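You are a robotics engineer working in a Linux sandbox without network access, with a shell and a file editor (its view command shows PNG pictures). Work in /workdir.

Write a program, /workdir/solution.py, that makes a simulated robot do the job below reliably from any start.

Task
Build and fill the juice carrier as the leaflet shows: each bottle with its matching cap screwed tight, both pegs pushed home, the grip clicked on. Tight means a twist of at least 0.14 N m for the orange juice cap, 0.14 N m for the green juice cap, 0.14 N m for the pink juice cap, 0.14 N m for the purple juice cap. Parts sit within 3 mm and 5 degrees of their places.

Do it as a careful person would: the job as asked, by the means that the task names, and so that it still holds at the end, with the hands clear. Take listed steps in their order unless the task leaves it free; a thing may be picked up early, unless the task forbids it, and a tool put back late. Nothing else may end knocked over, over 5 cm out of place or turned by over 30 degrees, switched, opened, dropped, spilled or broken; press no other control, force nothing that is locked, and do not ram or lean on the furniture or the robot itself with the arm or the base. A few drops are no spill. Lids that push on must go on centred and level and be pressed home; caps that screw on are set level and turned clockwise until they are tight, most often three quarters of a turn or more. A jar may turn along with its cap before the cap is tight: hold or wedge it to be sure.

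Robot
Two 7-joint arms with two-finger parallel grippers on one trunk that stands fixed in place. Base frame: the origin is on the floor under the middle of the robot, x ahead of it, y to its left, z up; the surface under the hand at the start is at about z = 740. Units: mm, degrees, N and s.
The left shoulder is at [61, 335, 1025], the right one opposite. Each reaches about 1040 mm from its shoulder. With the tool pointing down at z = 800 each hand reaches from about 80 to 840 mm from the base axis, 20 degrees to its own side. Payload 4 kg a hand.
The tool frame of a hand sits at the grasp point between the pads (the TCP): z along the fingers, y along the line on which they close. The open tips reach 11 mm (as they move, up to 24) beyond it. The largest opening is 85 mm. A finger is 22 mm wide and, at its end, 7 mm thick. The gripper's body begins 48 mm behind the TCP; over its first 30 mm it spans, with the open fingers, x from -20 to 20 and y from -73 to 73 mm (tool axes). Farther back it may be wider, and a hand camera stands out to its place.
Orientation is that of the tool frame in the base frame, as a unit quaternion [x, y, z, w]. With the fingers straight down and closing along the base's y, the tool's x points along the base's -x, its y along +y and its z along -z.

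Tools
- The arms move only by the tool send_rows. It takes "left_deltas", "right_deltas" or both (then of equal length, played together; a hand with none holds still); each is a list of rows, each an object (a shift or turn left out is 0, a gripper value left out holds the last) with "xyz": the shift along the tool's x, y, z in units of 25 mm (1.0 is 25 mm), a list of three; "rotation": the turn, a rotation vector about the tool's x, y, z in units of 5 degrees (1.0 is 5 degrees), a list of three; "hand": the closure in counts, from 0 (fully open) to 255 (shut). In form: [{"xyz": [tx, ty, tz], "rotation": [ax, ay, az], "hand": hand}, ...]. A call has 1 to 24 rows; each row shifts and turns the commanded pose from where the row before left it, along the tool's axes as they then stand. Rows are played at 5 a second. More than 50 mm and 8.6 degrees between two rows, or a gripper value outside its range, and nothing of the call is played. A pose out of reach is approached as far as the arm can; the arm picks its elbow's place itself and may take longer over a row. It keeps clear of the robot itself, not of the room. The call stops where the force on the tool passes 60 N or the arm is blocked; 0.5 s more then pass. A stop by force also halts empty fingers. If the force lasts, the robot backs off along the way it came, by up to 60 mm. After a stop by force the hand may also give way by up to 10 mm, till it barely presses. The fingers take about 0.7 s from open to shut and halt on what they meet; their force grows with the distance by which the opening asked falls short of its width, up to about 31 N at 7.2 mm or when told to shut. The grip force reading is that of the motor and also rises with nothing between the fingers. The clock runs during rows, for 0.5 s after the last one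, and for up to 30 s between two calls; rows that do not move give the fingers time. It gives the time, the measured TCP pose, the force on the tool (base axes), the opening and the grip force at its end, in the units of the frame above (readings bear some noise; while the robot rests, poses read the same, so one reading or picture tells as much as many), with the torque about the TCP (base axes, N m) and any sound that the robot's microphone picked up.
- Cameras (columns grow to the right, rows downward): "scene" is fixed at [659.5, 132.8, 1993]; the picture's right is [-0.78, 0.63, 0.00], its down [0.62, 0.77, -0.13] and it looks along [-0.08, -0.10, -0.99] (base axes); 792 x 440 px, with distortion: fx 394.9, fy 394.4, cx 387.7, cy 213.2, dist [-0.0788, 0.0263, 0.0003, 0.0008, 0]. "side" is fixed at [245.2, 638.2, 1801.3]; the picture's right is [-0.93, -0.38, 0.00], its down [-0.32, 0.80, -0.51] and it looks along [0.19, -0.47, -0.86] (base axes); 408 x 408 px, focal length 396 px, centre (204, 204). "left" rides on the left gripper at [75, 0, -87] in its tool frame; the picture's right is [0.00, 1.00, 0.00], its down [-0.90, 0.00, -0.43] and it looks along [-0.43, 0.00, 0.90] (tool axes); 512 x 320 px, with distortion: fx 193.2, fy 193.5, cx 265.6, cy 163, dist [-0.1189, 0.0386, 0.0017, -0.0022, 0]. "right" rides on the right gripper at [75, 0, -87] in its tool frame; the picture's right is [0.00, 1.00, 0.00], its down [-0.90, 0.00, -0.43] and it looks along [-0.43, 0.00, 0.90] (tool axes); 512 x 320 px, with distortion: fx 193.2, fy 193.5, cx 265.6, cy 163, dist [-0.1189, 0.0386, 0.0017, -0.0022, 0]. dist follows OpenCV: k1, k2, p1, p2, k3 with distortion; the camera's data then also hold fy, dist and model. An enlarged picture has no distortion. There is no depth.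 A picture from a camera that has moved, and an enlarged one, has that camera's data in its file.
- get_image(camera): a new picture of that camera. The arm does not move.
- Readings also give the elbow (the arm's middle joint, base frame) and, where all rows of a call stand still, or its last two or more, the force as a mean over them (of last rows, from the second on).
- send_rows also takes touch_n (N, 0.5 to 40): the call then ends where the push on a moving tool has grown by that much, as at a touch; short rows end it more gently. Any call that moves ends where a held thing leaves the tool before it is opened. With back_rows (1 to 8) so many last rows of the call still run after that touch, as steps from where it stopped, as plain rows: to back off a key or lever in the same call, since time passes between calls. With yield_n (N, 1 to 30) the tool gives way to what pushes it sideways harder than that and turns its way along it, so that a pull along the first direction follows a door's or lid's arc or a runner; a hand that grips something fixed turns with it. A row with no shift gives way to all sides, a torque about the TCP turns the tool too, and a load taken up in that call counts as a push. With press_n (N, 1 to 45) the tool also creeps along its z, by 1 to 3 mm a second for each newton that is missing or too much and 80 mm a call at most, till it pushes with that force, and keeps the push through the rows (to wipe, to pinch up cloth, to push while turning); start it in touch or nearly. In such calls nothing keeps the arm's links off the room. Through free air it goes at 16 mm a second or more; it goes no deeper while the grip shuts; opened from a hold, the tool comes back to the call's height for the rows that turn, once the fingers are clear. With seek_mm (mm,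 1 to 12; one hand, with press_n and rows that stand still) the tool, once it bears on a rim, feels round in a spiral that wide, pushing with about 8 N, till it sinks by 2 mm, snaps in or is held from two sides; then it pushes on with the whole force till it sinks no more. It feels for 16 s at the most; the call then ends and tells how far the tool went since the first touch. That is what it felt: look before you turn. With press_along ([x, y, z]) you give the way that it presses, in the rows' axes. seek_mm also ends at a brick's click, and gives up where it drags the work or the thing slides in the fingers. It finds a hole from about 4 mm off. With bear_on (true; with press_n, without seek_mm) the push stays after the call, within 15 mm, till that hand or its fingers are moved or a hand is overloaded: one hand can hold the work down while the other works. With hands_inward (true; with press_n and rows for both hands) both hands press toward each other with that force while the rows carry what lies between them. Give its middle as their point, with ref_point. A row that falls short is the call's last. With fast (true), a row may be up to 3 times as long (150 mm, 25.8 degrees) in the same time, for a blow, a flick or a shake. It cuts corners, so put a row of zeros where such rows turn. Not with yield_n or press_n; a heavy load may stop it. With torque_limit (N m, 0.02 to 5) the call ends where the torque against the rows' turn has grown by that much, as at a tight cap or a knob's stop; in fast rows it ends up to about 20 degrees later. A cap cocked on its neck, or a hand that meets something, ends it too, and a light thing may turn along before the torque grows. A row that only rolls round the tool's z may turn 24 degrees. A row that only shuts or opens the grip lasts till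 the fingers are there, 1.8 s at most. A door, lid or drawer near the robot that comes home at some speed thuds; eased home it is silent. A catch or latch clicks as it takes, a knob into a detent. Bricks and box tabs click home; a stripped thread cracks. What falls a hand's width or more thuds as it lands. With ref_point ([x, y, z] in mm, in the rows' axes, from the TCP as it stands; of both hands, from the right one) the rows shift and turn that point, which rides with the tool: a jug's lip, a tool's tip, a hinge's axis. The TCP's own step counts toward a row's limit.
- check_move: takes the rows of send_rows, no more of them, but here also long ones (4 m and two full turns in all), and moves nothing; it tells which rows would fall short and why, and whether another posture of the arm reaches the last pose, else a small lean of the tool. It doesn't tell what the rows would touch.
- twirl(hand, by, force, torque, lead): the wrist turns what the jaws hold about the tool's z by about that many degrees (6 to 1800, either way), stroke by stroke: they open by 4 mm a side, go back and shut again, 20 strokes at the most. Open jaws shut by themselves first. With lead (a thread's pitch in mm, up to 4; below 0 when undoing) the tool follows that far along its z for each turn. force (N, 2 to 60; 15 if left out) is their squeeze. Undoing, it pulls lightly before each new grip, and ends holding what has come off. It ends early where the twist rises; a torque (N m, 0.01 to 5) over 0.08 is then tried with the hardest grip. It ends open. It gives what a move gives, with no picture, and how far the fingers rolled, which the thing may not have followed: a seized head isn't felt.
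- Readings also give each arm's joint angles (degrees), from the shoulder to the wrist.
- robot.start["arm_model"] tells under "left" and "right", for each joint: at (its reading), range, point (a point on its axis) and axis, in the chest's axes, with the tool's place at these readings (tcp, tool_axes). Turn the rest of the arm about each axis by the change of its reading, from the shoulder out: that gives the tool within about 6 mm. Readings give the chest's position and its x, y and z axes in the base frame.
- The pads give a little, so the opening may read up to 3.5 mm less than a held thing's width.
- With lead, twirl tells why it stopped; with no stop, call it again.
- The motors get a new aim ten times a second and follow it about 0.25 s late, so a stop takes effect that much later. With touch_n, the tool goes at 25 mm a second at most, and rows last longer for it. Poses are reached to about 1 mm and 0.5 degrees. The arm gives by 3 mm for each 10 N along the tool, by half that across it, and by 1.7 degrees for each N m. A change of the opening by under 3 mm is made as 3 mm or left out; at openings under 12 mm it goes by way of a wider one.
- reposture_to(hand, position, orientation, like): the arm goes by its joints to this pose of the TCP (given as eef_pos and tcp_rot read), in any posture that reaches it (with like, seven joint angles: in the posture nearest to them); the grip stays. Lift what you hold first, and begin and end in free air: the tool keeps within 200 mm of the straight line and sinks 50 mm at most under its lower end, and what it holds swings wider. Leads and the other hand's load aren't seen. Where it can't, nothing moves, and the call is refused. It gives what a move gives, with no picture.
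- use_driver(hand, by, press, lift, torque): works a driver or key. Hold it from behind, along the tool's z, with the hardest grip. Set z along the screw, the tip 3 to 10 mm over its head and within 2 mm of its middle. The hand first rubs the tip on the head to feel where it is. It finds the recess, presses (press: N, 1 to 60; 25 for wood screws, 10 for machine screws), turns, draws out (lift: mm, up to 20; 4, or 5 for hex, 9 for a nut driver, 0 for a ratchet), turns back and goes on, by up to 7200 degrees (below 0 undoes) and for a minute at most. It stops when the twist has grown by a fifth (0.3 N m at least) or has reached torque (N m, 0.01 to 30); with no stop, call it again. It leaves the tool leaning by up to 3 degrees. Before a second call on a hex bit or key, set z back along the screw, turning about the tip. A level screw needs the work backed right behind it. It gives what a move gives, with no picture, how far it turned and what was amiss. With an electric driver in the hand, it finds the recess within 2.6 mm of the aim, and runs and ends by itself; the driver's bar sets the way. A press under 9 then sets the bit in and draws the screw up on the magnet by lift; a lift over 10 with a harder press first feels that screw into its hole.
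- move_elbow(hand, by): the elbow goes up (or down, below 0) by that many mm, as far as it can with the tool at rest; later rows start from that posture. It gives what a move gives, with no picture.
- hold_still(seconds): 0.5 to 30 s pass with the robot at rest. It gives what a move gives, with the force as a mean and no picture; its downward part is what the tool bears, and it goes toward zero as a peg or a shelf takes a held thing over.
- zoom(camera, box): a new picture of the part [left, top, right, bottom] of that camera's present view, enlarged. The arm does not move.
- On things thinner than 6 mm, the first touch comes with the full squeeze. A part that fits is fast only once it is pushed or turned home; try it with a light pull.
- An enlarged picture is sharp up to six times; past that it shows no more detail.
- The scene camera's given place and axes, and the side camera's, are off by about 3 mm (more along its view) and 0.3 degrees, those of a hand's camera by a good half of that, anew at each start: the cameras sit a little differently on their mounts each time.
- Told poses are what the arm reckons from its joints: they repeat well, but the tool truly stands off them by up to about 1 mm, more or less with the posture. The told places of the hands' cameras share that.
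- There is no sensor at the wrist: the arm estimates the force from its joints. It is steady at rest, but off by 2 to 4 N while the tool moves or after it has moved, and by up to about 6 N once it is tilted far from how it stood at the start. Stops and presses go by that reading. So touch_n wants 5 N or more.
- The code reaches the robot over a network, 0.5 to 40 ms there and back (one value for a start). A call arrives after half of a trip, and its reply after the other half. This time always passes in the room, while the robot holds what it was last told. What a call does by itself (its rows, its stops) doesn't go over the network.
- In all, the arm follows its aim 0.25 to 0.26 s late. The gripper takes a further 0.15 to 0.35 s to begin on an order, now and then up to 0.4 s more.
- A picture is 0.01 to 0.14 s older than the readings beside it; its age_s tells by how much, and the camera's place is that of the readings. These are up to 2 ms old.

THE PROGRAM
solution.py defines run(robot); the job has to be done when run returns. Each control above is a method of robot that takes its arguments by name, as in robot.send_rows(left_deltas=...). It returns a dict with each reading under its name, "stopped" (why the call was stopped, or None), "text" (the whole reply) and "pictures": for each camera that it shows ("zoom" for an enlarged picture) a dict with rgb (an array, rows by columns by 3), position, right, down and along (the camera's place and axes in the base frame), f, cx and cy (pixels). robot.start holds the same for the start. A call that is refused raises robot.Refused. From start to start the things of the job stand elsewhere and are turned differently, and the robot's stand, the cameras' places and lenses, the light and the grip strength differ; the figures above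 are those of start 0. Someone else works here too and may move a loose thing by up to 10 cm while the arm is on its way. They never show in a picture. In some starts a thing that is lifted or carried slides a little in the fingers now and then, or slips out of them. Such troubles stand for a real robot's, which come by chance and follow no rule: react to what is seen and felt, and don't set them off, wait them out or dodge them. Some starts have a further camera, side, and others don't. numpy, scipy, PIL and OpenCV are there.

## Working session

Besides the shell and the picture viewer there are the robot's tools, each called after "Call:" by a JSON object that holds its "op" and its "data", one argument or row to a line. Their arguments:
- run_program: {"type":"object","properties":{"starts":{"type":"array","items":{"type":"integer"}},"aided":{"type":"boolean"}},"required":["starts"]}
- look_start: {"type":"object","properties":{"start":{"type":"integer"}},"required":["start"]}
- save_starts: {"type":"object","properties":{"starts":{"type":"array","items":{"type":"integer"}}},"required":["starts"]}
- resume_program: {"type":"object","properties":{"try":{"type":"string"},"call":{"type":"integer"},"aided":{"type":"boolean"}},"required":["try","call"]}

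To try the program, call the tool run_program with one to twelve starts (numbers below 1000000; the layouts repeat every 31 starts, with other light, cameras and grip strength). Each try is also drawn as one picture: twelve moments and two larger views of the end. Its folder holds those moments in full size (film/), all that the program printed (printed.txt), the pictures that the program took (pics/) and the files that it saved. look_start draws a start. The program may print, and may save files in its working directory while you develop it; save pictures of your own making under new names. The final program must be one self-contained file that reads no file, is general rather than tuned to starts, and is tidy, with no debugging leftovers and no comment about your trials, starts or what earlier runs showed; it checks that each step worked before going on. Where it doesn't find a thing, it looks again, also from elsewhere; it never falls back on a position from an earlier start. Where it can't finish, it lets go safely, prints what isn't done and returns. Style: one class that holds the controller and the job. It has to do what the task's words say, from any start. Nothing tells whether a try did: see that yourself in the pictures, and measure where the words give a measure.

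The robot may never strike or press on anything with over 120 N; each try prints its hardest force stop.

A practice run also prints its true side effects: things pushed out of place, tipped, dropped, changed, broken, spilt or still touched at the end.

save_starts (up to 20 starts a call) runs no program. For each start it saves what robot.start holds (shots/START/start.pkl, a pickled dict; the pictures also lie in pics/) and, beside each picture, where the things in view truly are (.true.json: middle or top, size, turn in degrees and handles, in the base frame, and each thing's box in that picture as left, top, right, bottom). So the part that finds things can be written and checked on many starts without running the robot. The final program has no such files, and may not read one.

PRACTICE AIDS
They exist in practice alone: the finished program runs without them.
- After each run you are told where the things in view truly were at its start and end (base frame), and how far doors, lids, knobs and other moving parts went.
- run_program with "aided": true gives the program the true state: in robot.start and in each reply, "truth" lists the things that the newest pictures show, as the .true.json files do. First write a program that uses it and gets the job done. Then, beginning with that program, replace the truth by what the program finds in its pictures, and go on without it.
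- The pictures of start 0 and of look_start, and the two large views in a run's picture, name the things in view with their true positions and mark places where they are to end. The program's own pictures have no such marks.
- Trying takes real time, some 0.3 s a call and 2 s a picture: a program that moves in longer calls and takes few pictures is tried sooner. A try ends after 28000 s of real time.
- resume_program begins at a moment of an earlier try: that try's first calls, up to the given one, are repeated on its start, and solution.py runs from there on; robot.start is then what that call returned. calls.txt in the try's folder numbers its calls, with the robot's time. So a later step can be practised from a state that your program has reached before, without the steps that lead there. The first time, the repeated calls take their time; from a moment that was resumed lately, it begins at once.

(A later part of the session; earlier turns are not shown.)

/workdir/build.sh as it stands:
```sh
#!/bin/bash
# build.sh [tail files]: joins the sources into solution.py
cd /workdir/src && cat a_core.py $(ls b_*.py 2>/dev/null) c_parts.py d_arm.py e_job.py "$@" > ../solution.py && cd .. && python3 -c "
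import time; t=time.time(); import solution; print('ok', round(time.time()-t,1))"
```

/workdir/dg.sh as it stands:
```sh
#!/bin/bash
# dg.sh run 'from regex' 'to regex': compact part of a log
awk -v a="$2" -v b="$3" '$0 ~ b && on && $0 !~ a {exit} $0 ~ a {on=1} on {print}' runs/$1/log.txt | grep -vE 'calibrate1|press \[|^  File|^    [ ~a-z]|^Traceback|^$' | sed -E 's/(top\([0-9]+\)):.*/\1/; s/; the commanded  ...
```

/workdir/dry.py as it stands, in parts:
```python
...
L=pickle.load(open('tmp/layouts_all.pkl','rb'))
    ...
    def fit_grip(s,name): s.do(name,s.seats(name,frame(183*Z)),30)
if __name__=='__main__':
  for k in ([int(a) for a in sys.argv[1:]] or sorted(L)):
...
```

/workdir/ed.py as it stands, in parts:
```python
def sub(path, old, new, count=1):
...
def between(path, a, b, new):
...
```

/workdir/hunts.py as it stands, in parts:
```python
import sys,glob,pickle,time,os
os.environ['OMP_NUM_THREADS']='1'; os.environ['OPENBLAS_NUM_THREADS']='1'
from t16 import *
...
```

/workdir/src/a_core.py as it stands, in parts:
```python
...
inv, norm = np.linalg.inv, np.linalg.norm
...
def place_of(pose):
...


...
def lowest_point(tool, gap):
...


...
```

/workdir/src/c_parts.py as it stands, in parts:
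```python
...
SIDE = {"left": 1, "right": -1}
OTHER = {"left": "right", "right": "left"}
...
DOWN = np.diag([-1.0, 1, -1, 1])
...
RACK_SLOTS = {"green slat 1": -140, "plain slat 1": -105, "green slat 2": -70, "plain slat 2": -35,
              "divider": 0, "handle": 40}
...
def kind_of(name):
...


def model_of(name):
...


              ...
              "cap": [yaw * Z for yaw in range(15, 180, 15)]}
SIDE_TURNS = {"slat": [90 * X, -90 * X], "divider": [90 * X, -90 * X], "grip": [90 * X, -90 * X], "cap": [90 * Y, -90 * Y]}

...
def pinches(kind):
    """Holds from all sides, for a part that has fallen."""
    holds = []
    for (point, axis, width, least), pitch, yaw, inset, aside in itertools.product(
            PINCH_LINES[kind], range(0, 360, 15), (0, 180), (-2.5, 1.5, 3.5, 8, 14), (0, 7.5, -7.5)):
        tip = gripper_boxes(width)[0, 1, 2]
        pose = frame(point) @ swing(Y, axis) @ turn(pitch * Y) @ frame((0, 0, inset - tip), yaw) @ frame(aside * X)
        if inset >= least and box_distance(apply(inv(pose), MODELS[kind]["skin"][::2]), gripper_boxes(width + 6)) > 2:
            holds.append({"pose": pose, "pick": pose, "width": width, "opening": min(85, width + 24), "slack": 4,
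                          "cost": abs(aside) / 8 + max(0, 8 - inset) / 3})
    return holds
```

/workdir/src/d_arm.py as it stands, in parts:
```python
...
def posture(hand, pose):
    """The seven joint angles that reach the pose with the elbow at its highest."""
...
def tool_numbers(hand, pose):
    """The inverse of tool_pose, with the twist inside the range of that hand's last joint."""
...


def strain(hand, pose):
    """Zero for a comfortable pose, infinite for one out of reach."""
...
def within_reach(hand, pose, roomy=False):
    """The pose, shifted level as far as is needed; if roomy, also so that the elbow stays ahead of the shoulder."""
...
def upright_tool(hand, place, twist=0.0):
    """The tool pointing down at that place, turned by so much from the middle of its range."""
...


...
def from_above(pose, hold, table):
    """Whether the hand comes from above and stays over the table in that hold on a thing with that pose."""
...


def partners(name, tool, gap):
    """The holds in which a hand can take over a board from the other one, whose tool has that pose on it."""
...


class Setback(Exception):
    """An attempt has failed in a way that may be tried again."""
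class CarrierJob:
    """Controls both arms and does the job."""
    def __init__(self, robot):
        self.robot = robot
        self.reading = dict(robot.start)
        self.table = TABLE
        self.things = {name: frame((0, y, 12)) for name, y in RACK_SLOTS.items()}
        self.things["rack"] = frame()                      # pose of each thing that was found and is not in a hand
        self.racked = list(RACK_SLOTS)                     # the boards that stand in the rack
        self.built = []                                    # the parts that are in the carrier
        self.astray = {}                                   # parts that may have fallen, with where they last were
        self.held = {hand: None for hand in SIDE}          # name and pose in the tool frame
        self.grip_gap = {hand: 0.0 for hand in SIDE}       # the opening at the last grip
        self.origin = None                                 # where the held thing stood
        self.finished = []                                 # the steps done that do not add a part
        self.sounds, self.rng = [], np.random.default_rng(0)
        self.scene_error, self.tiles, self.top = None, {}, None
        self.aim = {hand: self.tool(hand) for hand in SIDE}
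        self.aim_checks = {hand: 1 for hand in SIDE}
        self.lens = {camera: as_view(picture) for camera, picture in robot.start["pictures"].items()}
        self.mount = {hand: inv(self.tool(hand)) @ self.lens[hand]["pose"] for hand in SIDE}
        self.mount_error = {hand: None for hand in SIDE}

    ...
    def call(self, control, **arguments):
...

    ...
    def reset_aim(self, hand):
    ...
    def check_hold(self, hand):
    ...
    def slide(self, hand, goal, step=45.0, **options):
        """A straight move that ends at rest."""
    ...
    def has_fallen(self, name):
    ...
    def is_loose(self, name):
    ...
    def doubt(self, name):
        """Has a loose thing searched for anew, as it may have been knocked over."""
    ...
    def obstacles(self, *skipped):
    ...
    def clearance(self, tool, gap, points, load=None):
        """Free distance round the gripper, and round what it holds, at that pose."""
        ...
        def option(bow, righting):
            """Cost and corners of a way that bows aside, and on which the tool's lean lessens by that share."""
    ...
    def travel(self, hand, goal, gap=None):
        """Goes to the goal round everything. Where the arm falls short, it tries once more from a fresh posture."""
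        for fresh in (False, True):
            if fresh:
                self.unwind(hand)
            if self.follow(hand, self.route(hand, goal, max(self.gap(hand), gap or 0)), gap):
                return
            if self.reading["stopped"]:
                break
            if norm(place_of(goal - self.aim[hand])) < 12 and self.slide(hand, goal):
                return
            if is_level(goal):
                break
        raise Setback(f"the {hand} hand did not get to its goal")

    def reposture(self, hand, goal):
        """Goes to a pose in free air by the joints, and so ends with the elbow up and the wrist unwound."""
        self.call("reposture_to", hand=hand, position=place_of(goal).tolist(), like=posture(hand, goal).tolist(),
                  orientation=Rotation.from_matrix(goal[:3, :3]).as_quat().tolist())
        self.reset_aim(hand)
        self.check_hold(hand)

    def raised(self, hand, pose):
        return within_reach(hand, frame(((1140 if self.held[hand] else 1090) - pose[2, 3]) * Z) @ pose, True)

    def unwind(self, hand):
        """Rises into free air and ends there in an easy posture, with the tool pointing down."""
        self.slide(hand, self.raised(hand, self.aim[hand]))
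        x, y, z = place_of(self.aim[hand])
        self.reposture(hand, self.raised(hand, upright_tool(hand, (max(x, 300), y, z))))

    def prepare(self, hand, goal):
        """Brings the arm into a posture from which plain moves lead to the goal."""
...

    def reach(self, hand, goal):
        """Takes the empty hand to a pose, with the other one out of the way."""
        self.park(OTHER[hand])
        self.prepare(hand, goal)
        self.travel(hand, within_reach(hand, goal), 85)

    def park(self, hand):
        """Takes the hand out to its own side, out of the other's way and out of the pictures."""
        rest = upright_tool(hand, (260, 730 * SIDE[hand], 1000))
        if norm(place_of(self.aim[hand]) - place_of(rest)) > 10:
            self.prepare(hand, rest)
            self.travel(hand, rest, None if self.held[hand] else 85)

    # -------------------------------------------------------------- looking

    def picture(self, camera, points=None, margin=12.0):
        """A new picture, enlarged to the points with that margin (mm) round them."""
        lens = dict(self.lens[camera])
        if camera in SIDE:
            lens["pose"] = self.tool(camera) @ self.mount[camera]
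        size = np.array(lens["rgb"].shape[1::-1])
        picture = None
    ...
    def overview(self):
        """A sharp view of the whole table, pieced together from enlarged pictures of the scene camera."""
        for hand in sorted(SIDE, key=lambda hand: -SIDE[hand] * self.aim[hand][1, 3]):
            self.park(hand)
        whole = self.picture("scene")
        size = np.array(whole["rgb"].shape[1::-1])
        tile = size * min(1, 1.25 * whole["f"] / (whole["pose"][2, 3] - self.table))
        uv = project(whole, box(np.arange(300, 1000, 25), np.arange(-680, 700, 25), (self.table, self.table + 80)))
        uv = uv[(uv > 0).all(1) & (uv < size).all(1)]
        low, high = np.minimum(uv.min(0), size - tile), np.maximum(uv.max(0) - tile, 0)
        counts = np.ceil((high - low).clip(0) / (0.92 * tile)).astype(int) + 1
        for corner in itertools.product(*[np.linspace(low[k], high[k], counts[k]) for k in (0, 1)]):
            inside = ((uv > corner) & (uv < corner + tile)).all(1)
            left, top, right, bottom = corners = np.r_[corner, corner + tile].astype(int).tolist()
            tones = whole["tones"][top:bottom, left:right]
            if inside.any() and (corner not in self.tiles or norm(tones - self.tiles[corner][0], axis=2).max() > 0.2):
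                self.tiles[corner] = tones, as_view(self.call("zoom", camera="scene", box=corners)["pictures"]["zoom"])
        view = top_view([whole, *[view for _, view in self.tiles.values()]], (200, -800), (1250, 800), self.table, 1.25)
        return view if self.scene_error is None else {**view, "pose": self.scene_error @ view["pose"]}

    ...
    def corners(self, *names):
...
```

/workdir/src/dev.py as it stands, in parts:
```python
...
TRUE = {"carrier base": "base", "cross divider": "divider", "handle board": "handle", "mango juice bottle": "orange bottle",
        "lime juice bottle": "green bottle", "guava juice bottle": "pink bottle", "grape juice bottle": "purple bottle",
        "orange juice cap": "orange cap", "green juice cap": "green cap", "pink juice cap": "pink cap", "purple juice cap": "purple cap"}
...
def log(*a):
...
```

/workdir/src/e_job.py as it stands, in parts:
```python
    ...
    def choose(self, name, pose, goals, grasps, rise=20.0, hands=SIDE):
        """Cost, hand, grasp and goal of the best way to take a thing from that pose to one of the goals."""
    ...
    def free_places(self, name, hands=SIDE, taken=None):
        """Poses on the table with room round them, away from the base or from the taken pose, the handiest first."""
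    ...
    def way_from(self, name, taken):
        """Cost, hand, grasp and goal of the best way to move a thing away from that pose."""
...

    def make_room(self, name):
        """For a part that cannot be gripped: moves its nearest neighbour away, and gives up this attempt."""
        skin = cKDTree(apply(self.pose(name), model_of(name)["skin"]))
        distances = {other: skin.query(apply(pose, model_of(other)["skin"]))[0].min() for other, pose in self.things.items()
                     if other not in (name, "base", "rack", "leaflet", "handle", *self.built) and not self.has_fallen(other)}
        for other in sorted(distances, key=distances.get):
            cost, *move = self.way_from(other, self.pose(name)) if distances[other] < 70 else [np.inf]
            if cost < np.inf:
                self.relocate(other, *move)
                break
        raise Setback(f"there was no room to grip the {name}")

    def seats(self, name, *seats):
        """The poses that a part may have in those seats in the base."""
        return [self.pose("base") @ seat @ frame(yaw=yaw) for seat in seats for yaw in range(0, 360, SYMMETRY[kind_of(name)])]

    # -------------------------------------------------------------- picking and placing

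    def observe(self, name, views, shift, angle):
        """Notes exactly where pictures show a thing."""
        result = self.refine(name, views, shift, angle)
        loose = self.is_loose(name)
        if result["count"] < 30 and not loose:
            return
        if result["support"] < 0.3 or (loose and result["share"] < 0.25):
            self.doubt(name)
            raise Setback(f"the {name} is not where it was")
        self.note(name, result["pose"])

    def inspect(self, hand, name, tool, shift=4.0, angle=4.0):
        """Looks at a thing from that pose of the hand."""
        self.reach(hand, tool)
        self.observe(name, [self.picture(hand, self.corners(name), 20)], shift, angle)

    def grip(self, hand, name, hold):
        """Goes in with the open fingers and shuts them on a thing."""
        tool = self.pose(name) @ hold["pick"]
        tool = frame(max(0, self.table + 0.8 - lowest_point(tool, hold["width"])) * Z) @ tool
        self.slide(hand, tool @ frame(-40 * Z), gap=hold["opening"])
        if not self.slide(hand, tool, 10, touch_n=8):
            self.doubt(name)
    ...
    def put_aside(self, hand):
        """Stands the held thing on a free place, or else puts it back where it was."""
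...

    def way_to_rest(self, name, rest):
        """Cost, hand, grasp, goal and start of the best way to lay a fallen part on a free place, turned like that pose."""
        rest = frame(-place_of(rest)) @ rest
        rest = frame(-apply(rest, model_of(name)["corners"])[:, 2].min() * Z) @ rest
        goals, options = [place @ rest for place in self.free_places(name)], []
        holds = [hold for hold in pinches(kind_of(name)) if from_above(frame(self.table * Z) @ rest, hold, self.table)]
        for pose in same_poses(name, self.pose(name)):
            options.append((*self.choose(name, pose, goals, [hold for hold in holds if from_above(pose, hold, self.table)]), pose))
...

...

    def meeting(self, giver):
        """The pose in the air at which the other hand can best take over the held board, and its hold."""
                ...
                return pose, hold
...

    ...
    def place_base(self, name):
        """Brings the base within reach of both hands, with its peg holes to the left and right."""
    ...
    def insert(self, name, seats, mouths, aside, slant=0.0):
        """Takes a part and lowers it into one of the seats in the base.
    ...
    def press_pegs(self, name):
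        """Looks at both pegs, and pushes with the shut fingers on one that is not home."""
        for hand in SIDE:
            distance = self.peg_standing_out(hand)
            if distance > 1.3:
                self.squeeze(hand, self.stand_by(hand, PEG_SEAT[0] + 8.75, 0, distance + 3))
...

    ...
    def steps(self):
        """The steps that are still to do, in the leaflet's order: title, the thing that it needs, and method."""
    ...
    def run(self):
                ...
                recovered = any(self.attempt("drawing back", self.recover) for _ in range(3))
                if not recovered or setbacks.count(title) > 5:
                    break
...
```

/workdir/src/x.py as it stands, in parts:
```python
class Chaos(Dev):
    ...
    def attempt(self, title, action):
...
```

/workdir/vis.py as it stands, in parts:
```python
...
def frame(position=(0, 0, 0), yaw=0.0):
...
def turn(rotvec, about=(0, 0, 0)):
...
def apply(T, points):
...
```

```bash
cd /workdir; ./dg.sh 036_start3 '^== handle' '^== peg 2' 220 | head -40; echo; ./dg.sh 036_start1 '^== green bottle' '^== purple cap' 200 | head -40
```

```text
== handle call 613 clock 1387.5
 f139 top(5)
 truth: carrier base (537, 25, 779, -88, 0); plain slat (600, 28, 767, 92, 0); green slat (600, 28, 797, -88, 0); plain slat+ (474, 22, 767, -88, 0); green slat+ (474, 23, 797, -88, 0); cross divider (536, 25, 782, 2, 0)
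 f140 inspect1 base: sup 0.81/269 col 0.55 at [536.9 25. 739.5] -87.6 d [ 0.2 -0.2 0.2] [ 0. -0. 0.2]
 take handle left [755. 315. 927. 13. -89. 98.] [ 9. 59. 0. 115. -18. -85. 92.]
 [623] reposture left [ 14. 30. 0. 131. -23. -73. 97.] [15.6, 30.2, 3.5, 131.2, -21.8, -71.8, 95.0] None []
 f141 inspect1 handle: sup 0.72/309 col 0.92 at [769. 319.4 752. ] -82.2 d [-2.8 0.6 0.1] [-0. 0. -0.3]
 [628] shut left 20.0 [-0.8 0.9 0.2]
 f142 line_up1 base: sup 0.00/0 col 0.00 at [536.9 25. 739.5] -87.6 d [-0. 0. -0.] [-0. -0. 0.]
 f143 side_view1 base: sup 0.75/223 at [536.5 25.7 739.5] -87.6 d [-0.7 -0.4 0.1] [ 0. -0. -0.]
 f144 check_load2 handle: sup 0.69/490 at [538. 24.2 885.5] -87.3 d [ 1.3 0.1 -0.2] [ 0. -0.3 0.2]
 [639] stopped in row 6 (left hand): TOUCH
 [639] lower short 9.5 [-0.8 4. -1.5]
 [642] lower short 0.3 [-1.1 3.5 0.5]
 [645] lower short 1.2 [-0.5 2.7 2.9]
 f145 misfit1 base: sup 0.90/147 col 0.98 at [537.4 26. 739.3] -87.6 d [-0.9 0.5 -0.2] [ 0. 0. -0.1]
 f146 misfit1 handle: sup 0.82/171 col 0.81 at [537.4 26.4 751.7] -88.0 d [-0.3 0.4 0.4] [-0.2 0. -0.4]
== peg 1 call 648 clock 1463.2
!! peg 1 Refused('it found no way there; nothing moved')
== drawing back call 650 clock 1465.0
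== peg 1 call 650 clock 1465.0
!! peg 1 Refused('it found no way there; nothing moved')
== drawing back call 652 clock 1466.0
== peg 1 call 652 clock 1466.0
!! peg 1 Refused('it found no way there; nothing moved')
== drawing back call 654 clock 1466.8
== peg 1 call 654 clock 1466.8
!! peg 1 Refused('it found no way there; nothing moved')
!! GIVEN UP peg 1
== drawing back call 656 clock 1467.8
== grip call 656 clock 1467.8
!! grip Refused('it found no way there; nothing moved')
== drawing back call 658 clock 1468.7
== grip call 658 clock 1468.7
!! grip Refused('it found no way there; nothing moved')
== drawing back call 660 clock 1469.5
== grip call 660 clock 1469.5
!! grip Refused('it found no way there; nothing moved')
== drawing back call 662 clock 1470.5
== grip call 662 clock 1470.5

== green bottle call 424 clock 837.3
 f096 top(11)
 truth: mango juice bottle (482, -40, 811, 20, 0)
 take green bottle right [ 615. -383. 866. -0. 0. -259.] [ -5. 43. 0. 78. 0. 59. -74.]
 f097 inspect1 green bottle: sup 0.81/177 col 0.57 at [ 616.7 -384.2 739.9] 12.3 d [ 1.4 -1.8 -0.1] [0. 0. 1.]
 [440] shut right 28.1 [-0.4 -0.1 0. ]
 DROP green bottle [674. -82. 781.] base [441. -20. 740.]
 [444] shut right 0.0 [-1. -0.5 -0.5]
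!! green bottle Setback('the green bottle slipped out of the fingers')
== drawing back call 444 clock 870.9
== green bottle call 445 clock 873.6
 f099 HUNT green bottle at [722. -93. 760.] views 3: sup 0.79/643 col 0.69 mid [742.9 -61.5 764.2] up [-1. -0. 0.01]
 f098 top(7)
 truth: lime juice bottle (742, -63, 764, 59, 90)
 take green bottle right [ 736. -73. 773. 39. -23. -301.] [ 8. 60. 0. 80. -78. 34. -63.]
 f100 inspect1 green bottle: sup 0.88/160 col 0.80 at [ 713.2 -110.5 764. ] 59.0 d [-0. 0.3 1.4] [-0.1 -0. -0. ]
 [465] shut right 46.2 [-2.4 -0.1 2.7]
 f101 check_load1 green bottle: sup 0.67/64 at [680.5 -99.9 783.3] 58.9 d [-0. -0. 0.7] [-0. 0. 0.]
 [470] lower short 1.0 [-1.7 1.9 1.6]
 take green bottle right [ 704. -61. 773. 39. -23. -301.] [ 9. 58. 0. 87. -87. 33. -54.]
 f102 inspect1 green bottle: sup 0.86/160 col 0.80 at [ 680.6 -100.4 763.8] 59.3 d [ 0.1 -0.3 -0.1] [-0.4 -0. -0. ]
 [477] shut right 46.2 [-2.3 1.2 1.3]
 f103 check_load1 green bottle: sup 0.64/64 at [ 679.9 -100. 783.3] 59.3 d [ 0.1 -0.1 0.2] [-0.1 -0.2 -0. ]
 [482] lower short 1.1 [-1.2 1.6 1.4]
 take green bottle right [ 704. -61. 773. 39. -23. -301.] [ 9. 58. 0. 87. -87. 33. -54.]
 f104 inspect1 green bottle: sup 0.88/160 col 0.80 at [ 680.1 -100.5 763.5] 59.0 d [ 0.5 -0.2 -0.4] [-0.1 -0. -0. ]
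 [489] shut right 46.2 [-1.3 0.6 -0.4]
 f105 check_load1 green bottle: sup 0.61/64 at [ 680.2 -100. 784.4] 59.0 d [-0.1 -0.1 0.5] [-0.1 0.3 -0. ]
 [494] lower short 1.1 [-1.2 1. -0.9]
!! green bottle Setback('there was no room to grip the green bottle')
== drawing back call 496 clock 956.4
== green bottle call 497 clock 960.2
 f106 top(8)
 truth: lime juice bottle (708, -52, 764, 59, 90)
 take green bottle right [ 704. -61. 773. 39. -23. -301.] [ 9. 58. 0. 87. -87. 33. -54.]
 f107 inspect1 green bottle: sup 0.88/160 col 0.80 at [ 679.5 -100.2 763.5] 59.0 d [ 0.5 0.4 -0.4] [-0.1 -0. -0. ]
 [511] shut right 46.2 [-1. 2.4 0. ]
 f108 check_load1 green bottle: sup 0.55/64 at [ 680. -100.2 784.3] 58.9 d [-0.2 -0.1 -0. ] [-0. 0.5 -0.1]
 [516] lower short 1.0 [-1.8 2.6 0.4]
 take green bottle right [ 704. -61. 773. 39. -23. -301.] [ 9. 58. 0. 87. -87. 33. -54.]
```

```bash
cd /workdir; ./dg.sh 036_start3 '^== plain slat 1' '^== plain slat 2' 170 | grep -v "line_up1\|side_view\|lower short" | head -40; echo; ./dg.sh 036_start1 '^== pink cap' '^== orange cap' 170 | head -16
```

```text
== plain slat 1 call 71 clock 151.8
 f022 top(6)
 truth: carrier base (540, 20, 779, -72, 0)
 take plain slat 1 left [628. 294. 796. -0. 0. 98.] [ 4. 50. 0. 78. -0. 52. 78.]
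 f023 inspect1 plain slat 1: sup 0.98/132 col 1.00 at [626. 297. 752.2] -81.7 d [-2.7 -1.8 0.2] [0. 0. 0.6]
 [83] shut left 6.0 [-0.4 1. 2.4]
 DROP plain slat 1 [625. 269. 807.] base [540. 20. 740.]
 [87] shut left 0.0 [-0.3 1.2 2.1]
!! plain slat 1 Setback('the plain slat 1 slipped out of the fingers')
== drawing back call 87 clock 177.0
== plain slat 1 call 88 clock 179.6
 f025 HUNT plain slat 1 at [615. 332. 760.] views 3: sup 0.94/451 col 1.00 mid [618.5 295. 766.2] up [-0. 1. -0.03]
 f024 top(5)
 truth: plain slat (619, 295, 766, -84, 90)
 take green slat 1 left [591. 292. 796. 0. 0. 98.] [ 5. 46. 0. 87. 0. 47. 77.]
 f026 inspect1 green slat 1: sup 0.98/132 col 1.00 at [591.3 292.6 752.3] -81.7 d [-0.8 0. 0.1] [-0. -0. -0.1]
 [105] shut left 6.0 [-1.1 -0.2 3. ]
 f027 check_load1 green slat 1: sup 0.86/92 at [453.7 575. 753.6] -0.0 d [-0.2 -0.3 5.7] [-0. -1. -0.1]
!! plain slat 1 Setback('there was no room to grip the plain slat 1')
== drawing back call 112 clock 237.5
== plain slat 1 call 113 clock 240.2
 f028 top(4)
 truth: green slat (455, 575, 755, 0, 0)
 take plain slat 1 left [622. 255. 788. 0. -2. 96.] [ 8. 49. 0. 81. 1. 48. 76.]
 f029 inspect1 plain slat 1: sup 0.82/177 col 1.00 at [604. 293.1 766.1] -84.3 d [ 0.5 -0.4 0.4] [-0. -0.1 0. ]
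 [123] shut left 30.0 [-0.6 -0.9 1.6]
 f030 check_load2 plain slat 1: sup 0.73/278 at [ 381. -111. 819.4] 179.5 d [-1.1 -0.7 1. ] [0. 0.4 0.1]
 [132] shut right 6.0 [ 0.3 2.2 -0.3]
 [137] stopped in row 7 (right hand): the held thing left the tool
!! plain slat 1 Setback('the plain slat 1 slipped out of the fingers')
== drawing back call 137 clock 297.2
== plain slat 1 call 138 clock 299.9
 f032 HUNT plain slat 1 at [ 389. -131. 760.] views 3: sup 0.85/711 col 1.00 mid [ 387.3 -137. 742.4] up [-0. 1. 0.]
 f031 top(5)
 truth: plain slat (388, -137, 743, -173, 90)
 take plain slat 1 left [ 427. -132. 765. 0. 0. 187.] [ 52. 55. 0. 73. 0. 52. -59.]
 f033 inspect1 plain slat 1: sup 0.95/177 col 1.00 at [ 389. -151.7 742.9] -173.4 d [ 0. -0.1 0.2] [ 0. -0.1 -0. ]
 [157] shut left 30.0 [-0.4 1.2 2. ]
 f034 check_load2 plain slat 1: sup 0.85/279 at [ 382.1 -109.5 819.6] 0.3 d [-0.4 -0.5 -0.1] [ 0.1 0. -0.2]
 [166] shut right 6.0 [0.5 1. 0.4]

== pink cap call 616 clock 1196.7
 f127 top(8)
 truth: carrier base (452, -28, 779, 92, 0); plain slat (390, -31, 767, -88, 0); green slat (390, -30, 797, 92, 0); plain slat+ (515, -25, 767, -88, 0); green slat+ (515,
 take pink cap right [ 634. -206. 765. 0. -0. -210.] [ 13. 54. 0. 74. -0. 51. -43.]
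 f128 inspect1 pink cap: sup 0.57/77 col 1.00 at [ 636. -207.2 740.1] 0.2 d [ 1.9 -1.7 0.1] [0. 0. 0.2]
 [630] shut right 0.0 [-1. 1.3 -1.5]
!! pink cap Setback('the fingers missed the pink cap')
== drawing back call 631 clock 1219.1
== pink cap call 632 clock 1221.8
 f130 HUNT pink cap at [ 578. -187. 760.] views 3: sup 0.66/245 col 0.95 mid [ 577. -189.4 746.3] up [-0.03 -0.03 1. ]
 f129 top(7)
 truth: pink juice cap (577, -190, 747, 26, 0)
 take pink cap right [ 577. -189. 765. 0. -0. -196.] [ 16. 49. 0. 87. 0. 44. -31.]
 f131 inspect1 pink cap: sup 0.55/77 col 1.00 at [ 577.4 -190.5 740.2] 164.6 d [-0.7 0.9 0.2] [-0. -0. 0.2]
 [650] shut right 36.6 [-1.3 0.3 -1.2]
 DROP pink cap [ 578. -190. 766.] base [452. -27. 740.]
```

```bash
cd /workdir; cat > tmp/e1.py <<'EOF'
import sys; sys.path.insert(0,'/workdir')
from ed import *
A='src/d_arm.py'; J='src/e_job.py'
between(A,'    def reposture(','    def raised(','''    def reposture(self, hand, goal):
        """Goes by the joints to a pose in free air, or near it, and so ends with the elbow up and the wrist unwound."""
        for shift in ((0, 0, 0), (0, 0, 60), (0, 100, 0), (80, 0, 0), (-80, 60, 30), (0, 220, 60), (60, -100, 100)):
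            near = within_reach(hand, frame(np.multiply(shift, (1, SIDE[hand], 1))) @ goal)
            try:
                self.call("reposture_to", hand=hand, position=place_of(near).tolist(), like=posture(hand, near).tolist(),
                          orientation=Rotation.from_matrix(near[:3, :3]).as_quat().tolist())
            except self.robot.Refused:
                continue
            self.reset_aim(hand)
            self.check_hold(hand)
            return
        raise Setback(f"the {hand} arm finds no way into another posture")

''')
sub(A,'''        for hand in sorted(SIDE, key=lambda hand: -SIDE[hand] * self.aim[hand][1, 3]):
            self.park(hand)
        whole =''','''        self.park_both()
        whole =''')
between(A,'    def park(self, hand):','    # -------------------------------------------------------------- looking','''    def park(self, hand):
        """Takes the hand out to its own side, out of the other's way and out of the pictures."""
        if hand in self.at_work:
            rest = upright_tool(hand, (260, 730 * SIDE[hand], 1000))
            self.prepare(hand, rest)
            self.travel(hand, rest, None if self.held[hand] else 85)
            self.at_work.remove(hand)

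    def park_both(self):
        """The hand that came last leaves first. If it cannot, the other one goes first the next time."""
        self.at_work.reverse()
        for hand in list(self.at_work):
            self.park(hand)

''')
sub(A,'''        for fresh in (False, True):
            if fresh:''','''        if hand not in self.at_work:
            self.at_work.append(hand)
        for fresh in (False, True):
            if fresh:''')
sub(A,'''        self.aim_checks = {hand: 1 for hand in SIDE}
''','''        self.aim_checks = {hand: 1 for hand in SIDE}
        self.at_work = sorted(SIDE, key=lambda hand: SIDE[hand] * self.aim[hand][1, 3])
''')
sub(J,'''        for hand in SIDE:
            self.attempt("clearing the hands", lambda: self.park(hand))
''','''        any(self.attempt("clearing the hands", self.park_both) for _ in range(2))
''')
between(J,'    def way_to_rest(','    def meeting(','''    def resting(self, name, pose):
        """The part turned like that pose, on the table over the origin."""
        pose = frame(-place_of(pose)) @ pose
        return frame((self.table - apply(pose, model_of(name)["corners"])[:, 2].min()) * Z) @ pose

    def pinches_for(self, name, *poses):
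        """The holds in which the hand comes from above when the part has any of these poses."""
        return [hold for hold in pinches(kind_of(name)) if all(from_above(pose, hold, self.table) for pose in poses)]

    def way_to_rest(self, name, rest, later):
        """Cost, hand, grasp, goal and start of the best way to lay a fallen part down in that way on a free place.

        The place is one from which the part can well be turned on, into one of the later rests.
        """
        goals = [place @ frame(-self.table * Z) @ rest for place in self.free_places(name)]
        holds = [(extra + hold["cost"], inv(rest) @ pose @ hold["pose"]) for extra, other in later
                 for pose in same_poses(name, rest) for hold in self.pinches_for(name, other, pose)]
        holds = sorted(holds, key=lambda hold: hold[0])[:40]
        costs = [min([cost + strain(hand, goal @ tool) for cost, tool in holds for hand in SIDE], default=0) for goal in goals]
        goals = [goal for goal, cost in zip(goals, costs) if cost <= min(costs) + 4]
        options = [(*self.choose(name, pose, goals, self.pinches_for(name, rest, pose)), pose)
                   for pose in same_poses(name, self.pose(name))]
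        return min(options, key=lambda option: option[0])

    def turn_up(self, name):
        """Stands a fallen part upright, with one hand or from hand to hand; or else lays it down so that it can be."""
        pose, upright = self.pose(name), [(0, frame(self.table * Z))]
        sides = [(25, self.resting(name, turn(rotvec))) for rotvec in SIDE_TURNS.get(kind_of(name), [])]
        options = []
        for rests, later in ((upright, []), (sides, upright), ([(50, self.resting(name, pose))], upright + sides),
                             ([(100, self.resting(name, pose))], [])):
            for extra, rest in rests:
                if all(option[0] > extra for option in options):
                    cost, *way = self.way_to_rest(name, rest, later)
                    options.append((cost + extra, *way))
        if name in RACK_SLOTS:
            holds = [hold for hold in self.pinches_for(name, pose)
                     if hold["width"] > 6 and partners(name, hold["pose"], hold["width"])]
            cost, hand, hold, _ = self.choose(name, pose, [pose], holds)
            options.append((cost / 2 + 15, hand, hold, None, pose))
        cost, hand, hold, goal, self.things[name] = min(options, key=lambda option: option[0])
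        if cost == np.inf:
            self.make_room(name)
        elif goal is not None:
            self.relocate(name, hand, hold, goal)
        else:
            self.take(hand, name, hold)
            self.hand_over(hand)
            self.put_aside(OTHER[hand])

''')
EOF
python3 tmp/e1.py && ./build.sh dev.py x.py; cat > dry5.py <<'EOF'
"""random fallen parts: does the planner stand them up?"""
import os
os.environ['OMP_NUM_THREADS']='1'; os.environ['OPENBLAS_NUM_THREADS']='1'
from dry import *
class D3(Dry):
    def gap(s,h): return s.gaps[h]
    def tool(s,h): return s.aim[h]
    def take(s,hand,name,hold):
        s.held[hand]=(name,inv(hold['pose'])); s.gaps={hand:hold['width']}; s.aim[hand]=s.things.pop(name)@hold['pose']
        s.log.append(f"take {hand[0]}{s.last[0]:.0f}")
    def hand_over(s,giver):
        pose,hold=s.meeting(giver); name,h=s.held[giver]; o=OTHER[giver]
        s.held={giver:None,o:(name,inv(hold['pose']))}; s.aim[o]=pose@hold['pose']; s.gaps={o:6}
    def set_down(s,hand,goal):
        s.things[s.held[hand][0]]=goal; s.log.append("down"); s.held[hand]=None
    def relocate(s,name,hand,hold,goal):
        s.log.append(f"{name[-3:]} {hand[0]}{hold['cost']:.0f}+{strain(hand,s.things[name]@hold['pose']):.0f}+{strain(hand,goal@hold['pose']):.0f}>{place_of(goal)[:2].round().astype(int).tolist()}z{goal[2,2]:.0f}"); s.things[name]=goal
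CASES=[('green slat 1',90*X),('divider',90*X),('pink bottle',90*X),('pink bottle',90*X),('pink bottle',90*X),('pink cap',180*X),('pink cap',180*X),('pink cap',90*X),('peg 1',90*Y),('grip',90*X),('grip',180*X)]
def one(a):
    k,c=a; name,rv=CASES[c]; rng=np.random.default_rng([k,c])
    j=D3(L[k]); j.place_base('base'); j.log=[]; j.origin=None
    home=place_of(j.things[name])[:2]
    order=[n for _,n,_ in j.steps()][1:]
    for n in order[:order.index(name)]:
        if n!='base': j.things.pop(n,None); j.racked=[m for m in j.racked if m!=n]
    j.racked=[n for n in j.racked if n!=name]; m=model_of(name)
    pts=cKDTree(j.obstacles(name)[:,:2])
    while True:
        p=home+rng.normal(0,50,2)
        P=frame((*p,0),rng.uniform(0,360))@turn(rv)@frame(-m['middle'],0); P=frame((740-apply(P,m['corners'])[:,2].min())*Z)@P
        if pts.query(apply(P,m['skin'])[:,:2])[0].min()>4: break
    j.things[name]=max(same_poses(name,P),key=lambda q:q[2,2]); t=time.time()
    for _ in range(6):
        try:
            if j.has_fallen(name): j.turn_up(name)
        except Setback as e: j.log.append('!!')
    return f"{'FAIL' if j.has_fallen(name) else 'ok'} {k} {name} {rv.astype(int).tolist()} {p.round().astype(int).tolist()} {time.time()-t:.0f}s "+' | '.join(j.log)
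if __name__=='__main__':
    from multiprocessing import Pool
    with Pool(2) as p:
        for s in p.imap(one,[(int(k),c) for k in sys.argv[2:] for c in range(len(CASES)) if sys.argv[1] in CASES[c][0]]): print(s,flush=True)
EOF
timeout 560 python3 dry5.py '' 0 1 2 3 4 5 6 7 > tmp/d5.txt; grep -c ^ok tmp/d5.txt; awk -F'|' '/^FAIL/ || NF>2' tmp/d5.txt | cut -c1-220
```

```text
ok 1.0
71
FAIL 0 pink bottle [90, 0, 0] [755, -441] 1s !! | !! | !! | !! | !! | !!
FAIL 0 pink bottle [90, 0, 0] [773, -509] 1s !! | !! | !! | !! | !! | !!
FAIL 1 green slat 1 [90, 0, 0] [570, 229] 7s g 1 l0+0+0>[555, 475]z1 | !! | !! | !! | !! | !! | !!
FAIL 1 divider [90, 0, 0] [855, 323] 3s !! | !! | !! | !! | !! | !!
FAIL 1 pink bottle [90, 0, 0] [590, -95] 5s cap r0+0+0>[555, -500]z1 | !! | !! | !! | !! | !! | !!
FAIL 2 pink bottle [90, 0, 0] [656, 19] 2s tle l0+0+0>[430, 200]z1 | !! | !! | !! | !! | !! | !!
FAIL 2 pink bottle [90, 0, 0] [643, -10] 2s tle l0+0+0>[430, 200]z1 | !! | !! | !! | !! | !! | !!
FAIL 3 divider [90, 0, 0] [789, 212] 6s tle l0+0+0>[555, 150]z1 | !! | !! | !! | !! | !! | !!
FAIL 3 grip [90, 0, 0] [937, 400] 3s !! | !! | !! | !! | !! | !!
FAIL 4 green slat 1 [90, 0, 0] [548, 175] 14s t 2 l0+0+0>[530, 575]z1 | !! | !! | !! | !! | !! | !!
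FAIL 4 divider [90, 0, 0] [720, 208] 12s tle l0+0+0>[530, 125]z1 | !! | !! | !! | !! | !! | !!
FAIL 4 pink bottle [90, 0, 0] [650, 143] 1s !! | !! | !! | !! | !! | !!
FAIL 4 pink bottle [90, 0, 0] [762, 76] 1s !! | !! | !! | !! | !! | !!
FAIL 4 pink bottle [90, 0, 0] [770, 101] 1s !! | !! | !! | !! | !! | !!
ok 4 grip [180, 0, 0] [814, 494] 0s rip l2+0+0>[580, 425]z-1 | rip l4+0+1>[555, 500]z0 | rip l4+0+1>[530, 575]z1
FAIL 6 pink bottle [90, 0, 0] [376, -119] 4s !! | !! | !! | !! | !! | !!
FAIL 7 divider [90, 0, 0] [853, 321] 3s !! | !! | !! | !! | !! | !!
ok 7 pink bottle [90, 0, 0] [760, -105] 1s tle r0+0+0>[580, -225]z1 | !! | tle l0+0+0>[580, -375]z1
FAIL 7 pink bottle [90, 0, 0] [729, -4] 2s cap r0+0+0>[580, -225]z1 | !! | !! | !! | !! | !! | !!
```

```bash
cd /workdir; cat > tmp/t.py <<'EOF'
import sys; sys.path.insert(0,'/workdir')
import dry5
from dry5 import *
ims=[]
def mr(s,name):
    if getattr(s,'done',0): raise Setback('x')
    try: CarrierJob.make_room(s,name)
    except Setback: pass
    if s.log and s.log[-1]!='!!': raise Setback('x')
    s.done=1
    pts=s.obstacles(name); out=[]
    for pose in same_poses(name,s.pose(name)):
        H=s.pinches_for(name,pose)
        for h in H:
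            t=pose@h['pose']; st=min(strain(hand,t) for hand in SIDE)
            if st<np.inf: out.append((round(min(s.clearance(t@frame(-b*Z),h['opening'],pts) for b in (0,20,45,85)),1),round(st,1)))
        print(name,len(pinches(kind_of(name))),len(H),len(out),sorted(out)[-3:])
    im=np.full((300,300,3),255,np.uint8); c=apply(s.pose(name),model_of(name)['middle'])
    for P,col in ((pts,None),(apply(s.pose(name),model_of(name)['skin']),(0,0,255))):
        for p in P[np.argsort(P[:,2])]: cv2.circle(im,(int(150-(p[1]-c[1])),int(150-(p[0]-c[0]))),1,col or (int(max(0,220-(p[2]-740)*1.5)),)*3,-1)
    ims.append(im); raise Setback('x')
D3.make_room=mr
for l in open('tmp/d5.txt'):
    pass
rows=[l.split() for l in open('tmp/d5.txt')]
for i,r in enumerate(rows):
    if r[0]=='FAIL': print(one((int(r[1]),i%len(CASES)))[:50])
while len(ims)%6: ims.append(ims[0]*0)
cv2.imwrite('tmp/v.jpg',np.vstack([np.hstack(ims[i:i+6]) for i in range(0,len(ims),6)]))
EOF
python3 tmp/t.py | sed 's/np.float64//g' | cut -c1-130
```

```text
pink bottle 220 0 0 []
pink bottle 220 91 45 [((29.6), (0.3)), ((29.6), (0.5)), ((29.6), (0.9))]
FAIL 0 pink bottle [90, 0, 0] [755, -441] 1s !! | 
pink bottle 220 0 0 []
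pink bottle 220 91 39 [((28.1), (0.5)), ((28.7), (1.2)), ((28.7), (1.7))]
FAIL 0 pink bottle [90, 0, 0] [773, -509] 1s !! | 
green slat 1 3836 20 20 [((-3.4), (1.7)), ((-2.7), (0.0)), ((-2.7), (0.8))]
FAIL 1 green slat 1 [90, 0, 0] [570, 229] 10s g 1 
divider 2694 20 1 [((-9.0), (0.7))]
FAIL 1 divider [90, 0, 0] [855, 323] 7s !! | !! | 
pink bottle 220 0 0 []
pink bottle 220 91 91 [((27.8), (0.7)), ((29.6), (0.0)), ((29.6), (0.2))]
FAIL 1 pink bottle [90, 0, 0] [590, -95] 5s cap r0
pink bottle 220 0 0 []
pink bottle 220 91 63 [((29.6), (0.0)), ((29.6), (0.0)), ((29.6), (0.0))]
FAIL 2 pink bottle [90, 0, 0] [656, 19] 2s tle l0+
pink bottle 220 0 0 []
pink bottle 220 91 56 [((29.4), (0.2)), ((29.4), (0.2)), ((29.4), (0.2))]
FAIL 2 pink bottle [90, 0, 0] [643, -10] 2s tle l0
divider 2694 20 7 [((-4.3), (1.4)), ((-3.0), (0.0)), ((-3.0), (2.4))]
FAIL 3 divider [90, 0, 0] [789, 212] 6s tle l0+0+0
grip 1296 118 0 []
FAIL 3 grip [90, 0, 0] [937, 400] 3s !! | !! | !! 
green slat 1 3836 20 18 [((-2.9), (0.5)), ((-2.6), (0.3)), ((-0.7), (2.8))]
FAIL 4 green slat 1 [90, 0, 0] [548, 175] 13s t 2 
divider 2694 20 20 [((-2.5), (0.1)), ((-1.6), (0.0)), ((-1.6), (0.0))]
FAIL 4 divider [90, 0, 0] [720, 208] 13s tle l0+0+
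pink bottle 220 0 0 []
pink bottle 220 91 30 [((11.1), (0.4)), ((13.1), (0.6)), ((16.8), (0.7))]
FAIL 4 pink bottle [90, 0, 0] [650, 143] 1s !! | !
pink bottle 220 0 0 []
pink bottle 220 91 30 [((24.9), (0.0)), ((26.8), (0.0)), ((28.7), (0.0))]
FAIL 4 pink bottle [90, 0, 0] [762, 76] 1s !! | !!
pink bottle 220 0 0 []
pink bottle 220 91 39 [((28.1), (0.0)), ((28.7), (0.7)), ((28.7), (2.0))]
FAIL 4 pink bottle [90, 0, 0] [770, 101] 1s !! | !
pink bottle 220 0 0 []
pink bottle 220 91 81 [((-3.6), (0.0)), ((-3.6), (3.8)), ((-3.0), (9.5))]
FAIL 6 pink bottle [90, 0, 0] [376, -119] 4s !! | 
divider 2694 20 0 []
FAIL 7 divider [90, 0, 0] [853, 321] 3s !! | !! | 
pink bottle 220 0 0 []
pink bottle 220 91 36 [((28.1), (0.2)), ((28.7), (0.0)), ((28.7), (1.3))]
FAIL 7 pink bottle [90, 0, 0] [729, -4] 2s cap r0+
```

View /workdir/tmp/v.jpg

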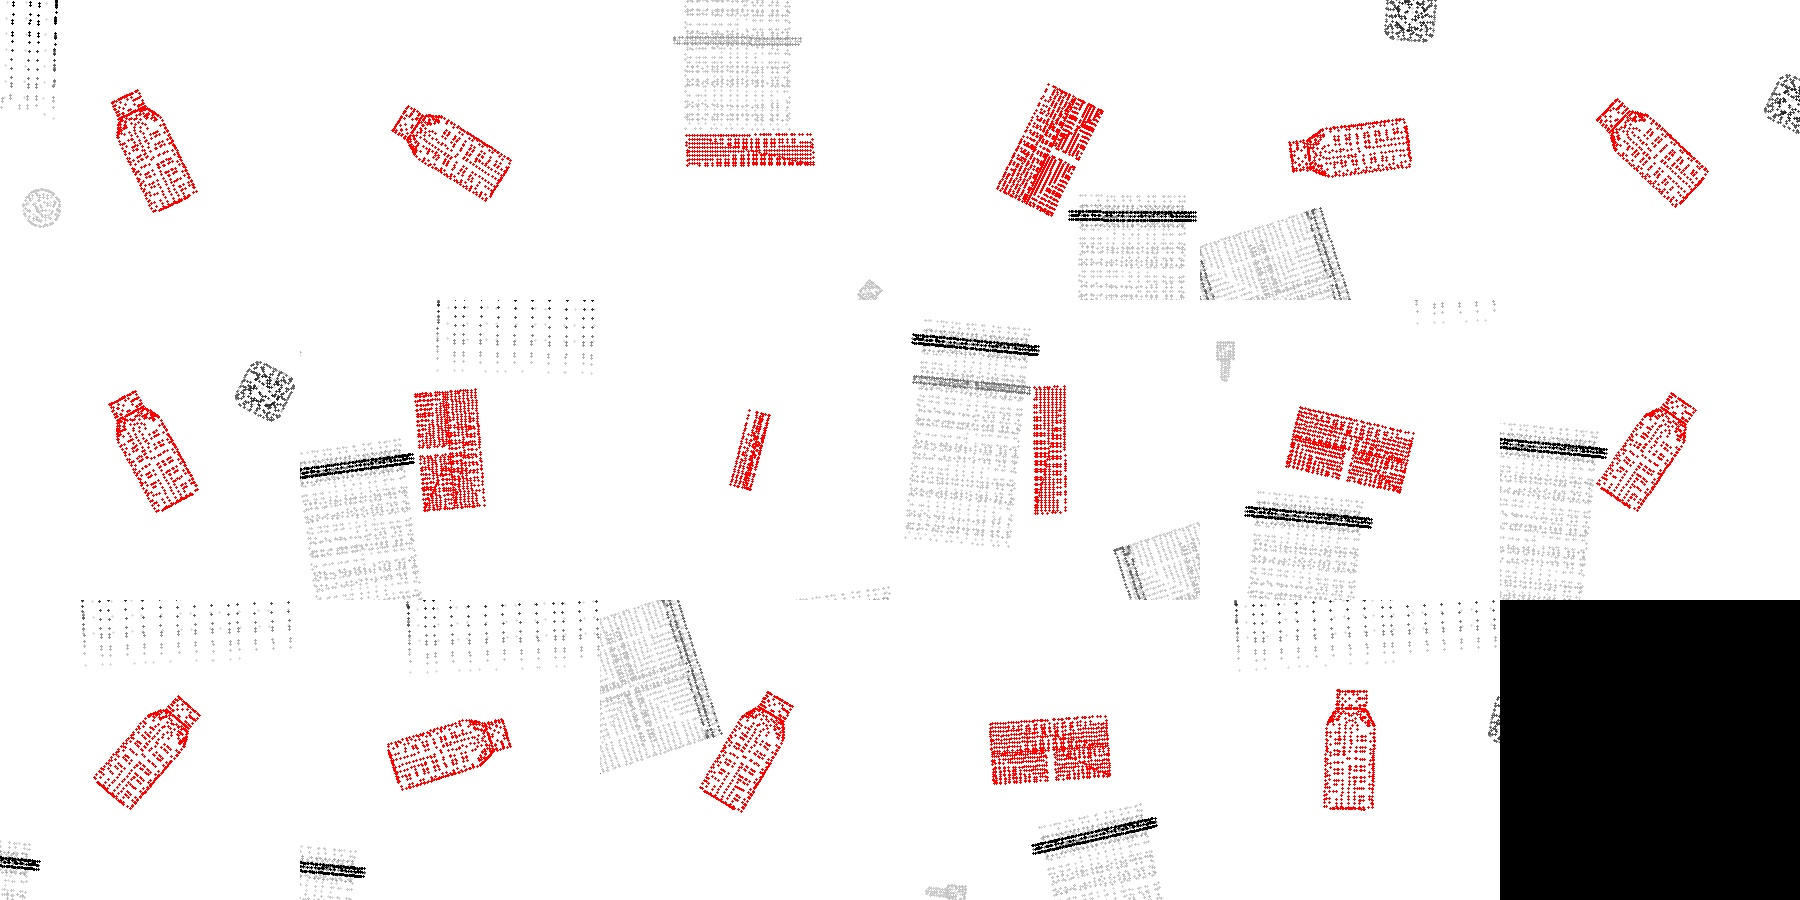

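```bash
cd /workdir; cat > tmp/e1.py <<'EOF'
import sys; sys.path.insert(0,'/workdir')
from ed import *
C='src/c_parts.py'; J='src/e_job.py'
sub(C,'''SIDE_TURNS = {"slat": [90 * X, -90 * X], "divider": [90 * X, -90 * X], "grip": [90 * X, -90 * X], "cap": [90 * Y, -90 * Y]}''',
'''SIDE_TURNS = {"grip": [90 * X, -90 * X], "cap": [90 * Y, -90 * Y], "bottle": [90 * Y, -90 * Y],
              "slat": [90 * X, -90 * X], "divider": [90 * X, -90 * X]}''')
sub(C,'''min(85, width + 24), "slack": 4''','''min(85, width + 13), "slack": 4''')
between(J,'    def make_room(self, name):','    def seats(','''    def make_room(self, name):
        """For a part that cannot be gripped: moves its nearest neighbour away or drags it clear. Ends this attempt."""
        skin = apply(self.pose(name), model_of(name)["skin"])
        distances = {other: cKDTree(skin).query(self.corners(other))[0].min() for other in self.things
                     if other not in (name, "base", "rack", "leaflet", "handle", *self.built) and not self.has_fallen(other)}
        for other in sorted(distances, key=distances.get):
            cost, *move = self.way_from(other, self.pose(name)) if distances[other] < 70 else [np.inf]
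            if cost < np.inf:
                self.relocate(other, *move)
                break
        else:
            if self.is_loose(name) and np.ptp(skin[:, 2]) < 55:
                self.drag(name, *self.way_to_drag(name))
        raise Setback(f"there was no room to grip the {name}")

    def way_to_drag(self, name):
        """Hand, pose of the tool with its shut fingers on top of a low part, and the shift that takes it into the open."""
        skin, points = apply(self.pose(name), model_of(name)["skin"]), self.obstacles(name)
        top, room, options = skin[skin[:, 2] > skin[:, 2].max() - 2].mean(0), cKDTree(points), []
        for heading in range(0, 360, 20):
            shift = apply(frame(yaw=heading), 60 * X)
            gaps = [min(40, room.query(skin + share * shift)[0].min()) for share in (0, 0.15, 0.3, 0.6, 1)]
            options.append((np.abs(top + shift - (520, 0, 0))[0] / 3 - gaps[-1] - 3 * min(gaps[1:]), heading, shift))
        shift, options = min(options)[2], []
        for hand, heading, lean, spin in itertools.product(SIDE, range(0, 360, 45), (0, 25, 50), range(0, 360, 60)):
            tool = frame(top, heading) @ turn(lean * Y) @ DOWN @ frame(-20 * Z, spin)
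            tool = frame((top[2] - lowest_point(tool, 0)) * Z) @ tool
            options.append((lean / 10 + sum(strain(hand, frame(way) @ tool) for way in (30 * Z, shift)), hand, tool))
        for cost, hand, tool in sorted(options, key=lambda option: option[0]):
            if cost < np.inf and min(self.clearance(frame(way) @ tool, 0, points) for way in (30 * Z, 0 * Z, shift / 2, shift)) > 3:
                return hand, tool, shift
        raise Setback(f"the {name} is out of reach")

    def drag(self, name, hand, tool, shift):
        self.reach(hand, frame(30 * Z) @ tool, 0)
        self.slide(hand, frame(-14 * Z) @ tool, 3, touch_n=6)
        self.slide(hand, frame(shift - Z) @ self.aim[hand], 5)
        self.doubt(name)
        self.slide(hand, frame(30 * Z) @ self.aim[hand], 10)

''')
A='src/d_arm.py'
sub(A,'''    def reach(self, hand, goal):''','''    def reach(self, hand, goal, gap=85):''')
sub(A,'''within_reach(hand, goal), 85)''','''within_reach(hand, goal), gap)''')
sub(J,'setbacks.count(title) > 5','setbacks.count(title) > 7')
EOF
python3 tmp/e1.py && ./build.sh dev.py x.py; python3 - <<'EOF'
import sys; sys.path.insert(0,'/workdir')
from ed import *
sub('dry5.py','''CASES=''','''    def drag(s,name,hand,tool,shift):
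        s.log.append(f"drag {hand[0]} {tool_numbers(hand,tool)[3:].round().astype(int).tolist()} {shift[:2].round().astype(int).tolist()}"); s.things[name]=frame(shift)@s.things[name]
CASES=''')
EOF
timeout 560 python3 dry5.py '' 0 1 2 3 4 5 6 7 > tmp/d5.txt; grep -c ^ok tmp/d5.txt; awk -F'|' '/^FAIL/ || NF>2' tmp/d5.txt | cut -c1-220
```

```text
ok 0.8
88
ok 1 green slat 1 [90, 0, 0] [570, 229] 3s g 1 l0+0+0>[555, 475]z1 | !! | drag l [0, 0, 180] [-56, -21] | !! | take l2 | down
ok 1 divider [90, 0, 0] [855, 323] 2s drag l [-18, -18, 195] [-30, 52] | !! | take l3 | down
ok 3 divider [90, 0, 0] [789, 212] 3s tle l0+0+0>[555, 150]z1 | !! | drag l [18, -18, 105] [-30, -52] | !! | take l3 | down
ok 3 grip [90, 0, 0] [937, 400] 1s drag l [35, -35, 165] [-60, 0] | !! | drag l [0, -25, 180] [-56, 21] | !! | rip l4+2+0>[580, 450]z1
ok 4 divider [90, 0, 0] [720, 208] 6s tle l0+0+0>[530, 125]z1 | !! | drag l [0, 0, 180] [46, -39] | !! | drag l [18, -18, 165] [-30, -52] | !! | take l4 | down
ok 4 grip [180, 0, 0] [814, 494] 1s rip l2+0+0>[580, 425]z-1 | rip l4+0+1>[555, 500]z0 | rip l4+0+1>[530, 575]z1
ok 6 pink bottle [90, 0, 0] [376, -119] 3s drag l [0, 0, 180] [10, -59] | !! | tle r0+0+1>[580, -325]z1
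ok 7 divider [90, 0, 0] [853, 321] 5s drag l [-18, -18, 135] [10, 59] | !! | drag l [0, -25, 240] [-30, 52] | !! | drag l [0, -25, 180] [-46, 39] | !! | g 1 l0+0+0>[555, 525]z1 | !! | drag l [-18, -18, 135] [-60, 0] | !!
ok 7 pink bottle [90, 0, 0] [760, -105] 2s tle r0+0+0>[580, -225]z1 | !! | tle l0+0+0>[580, -375]z1
```

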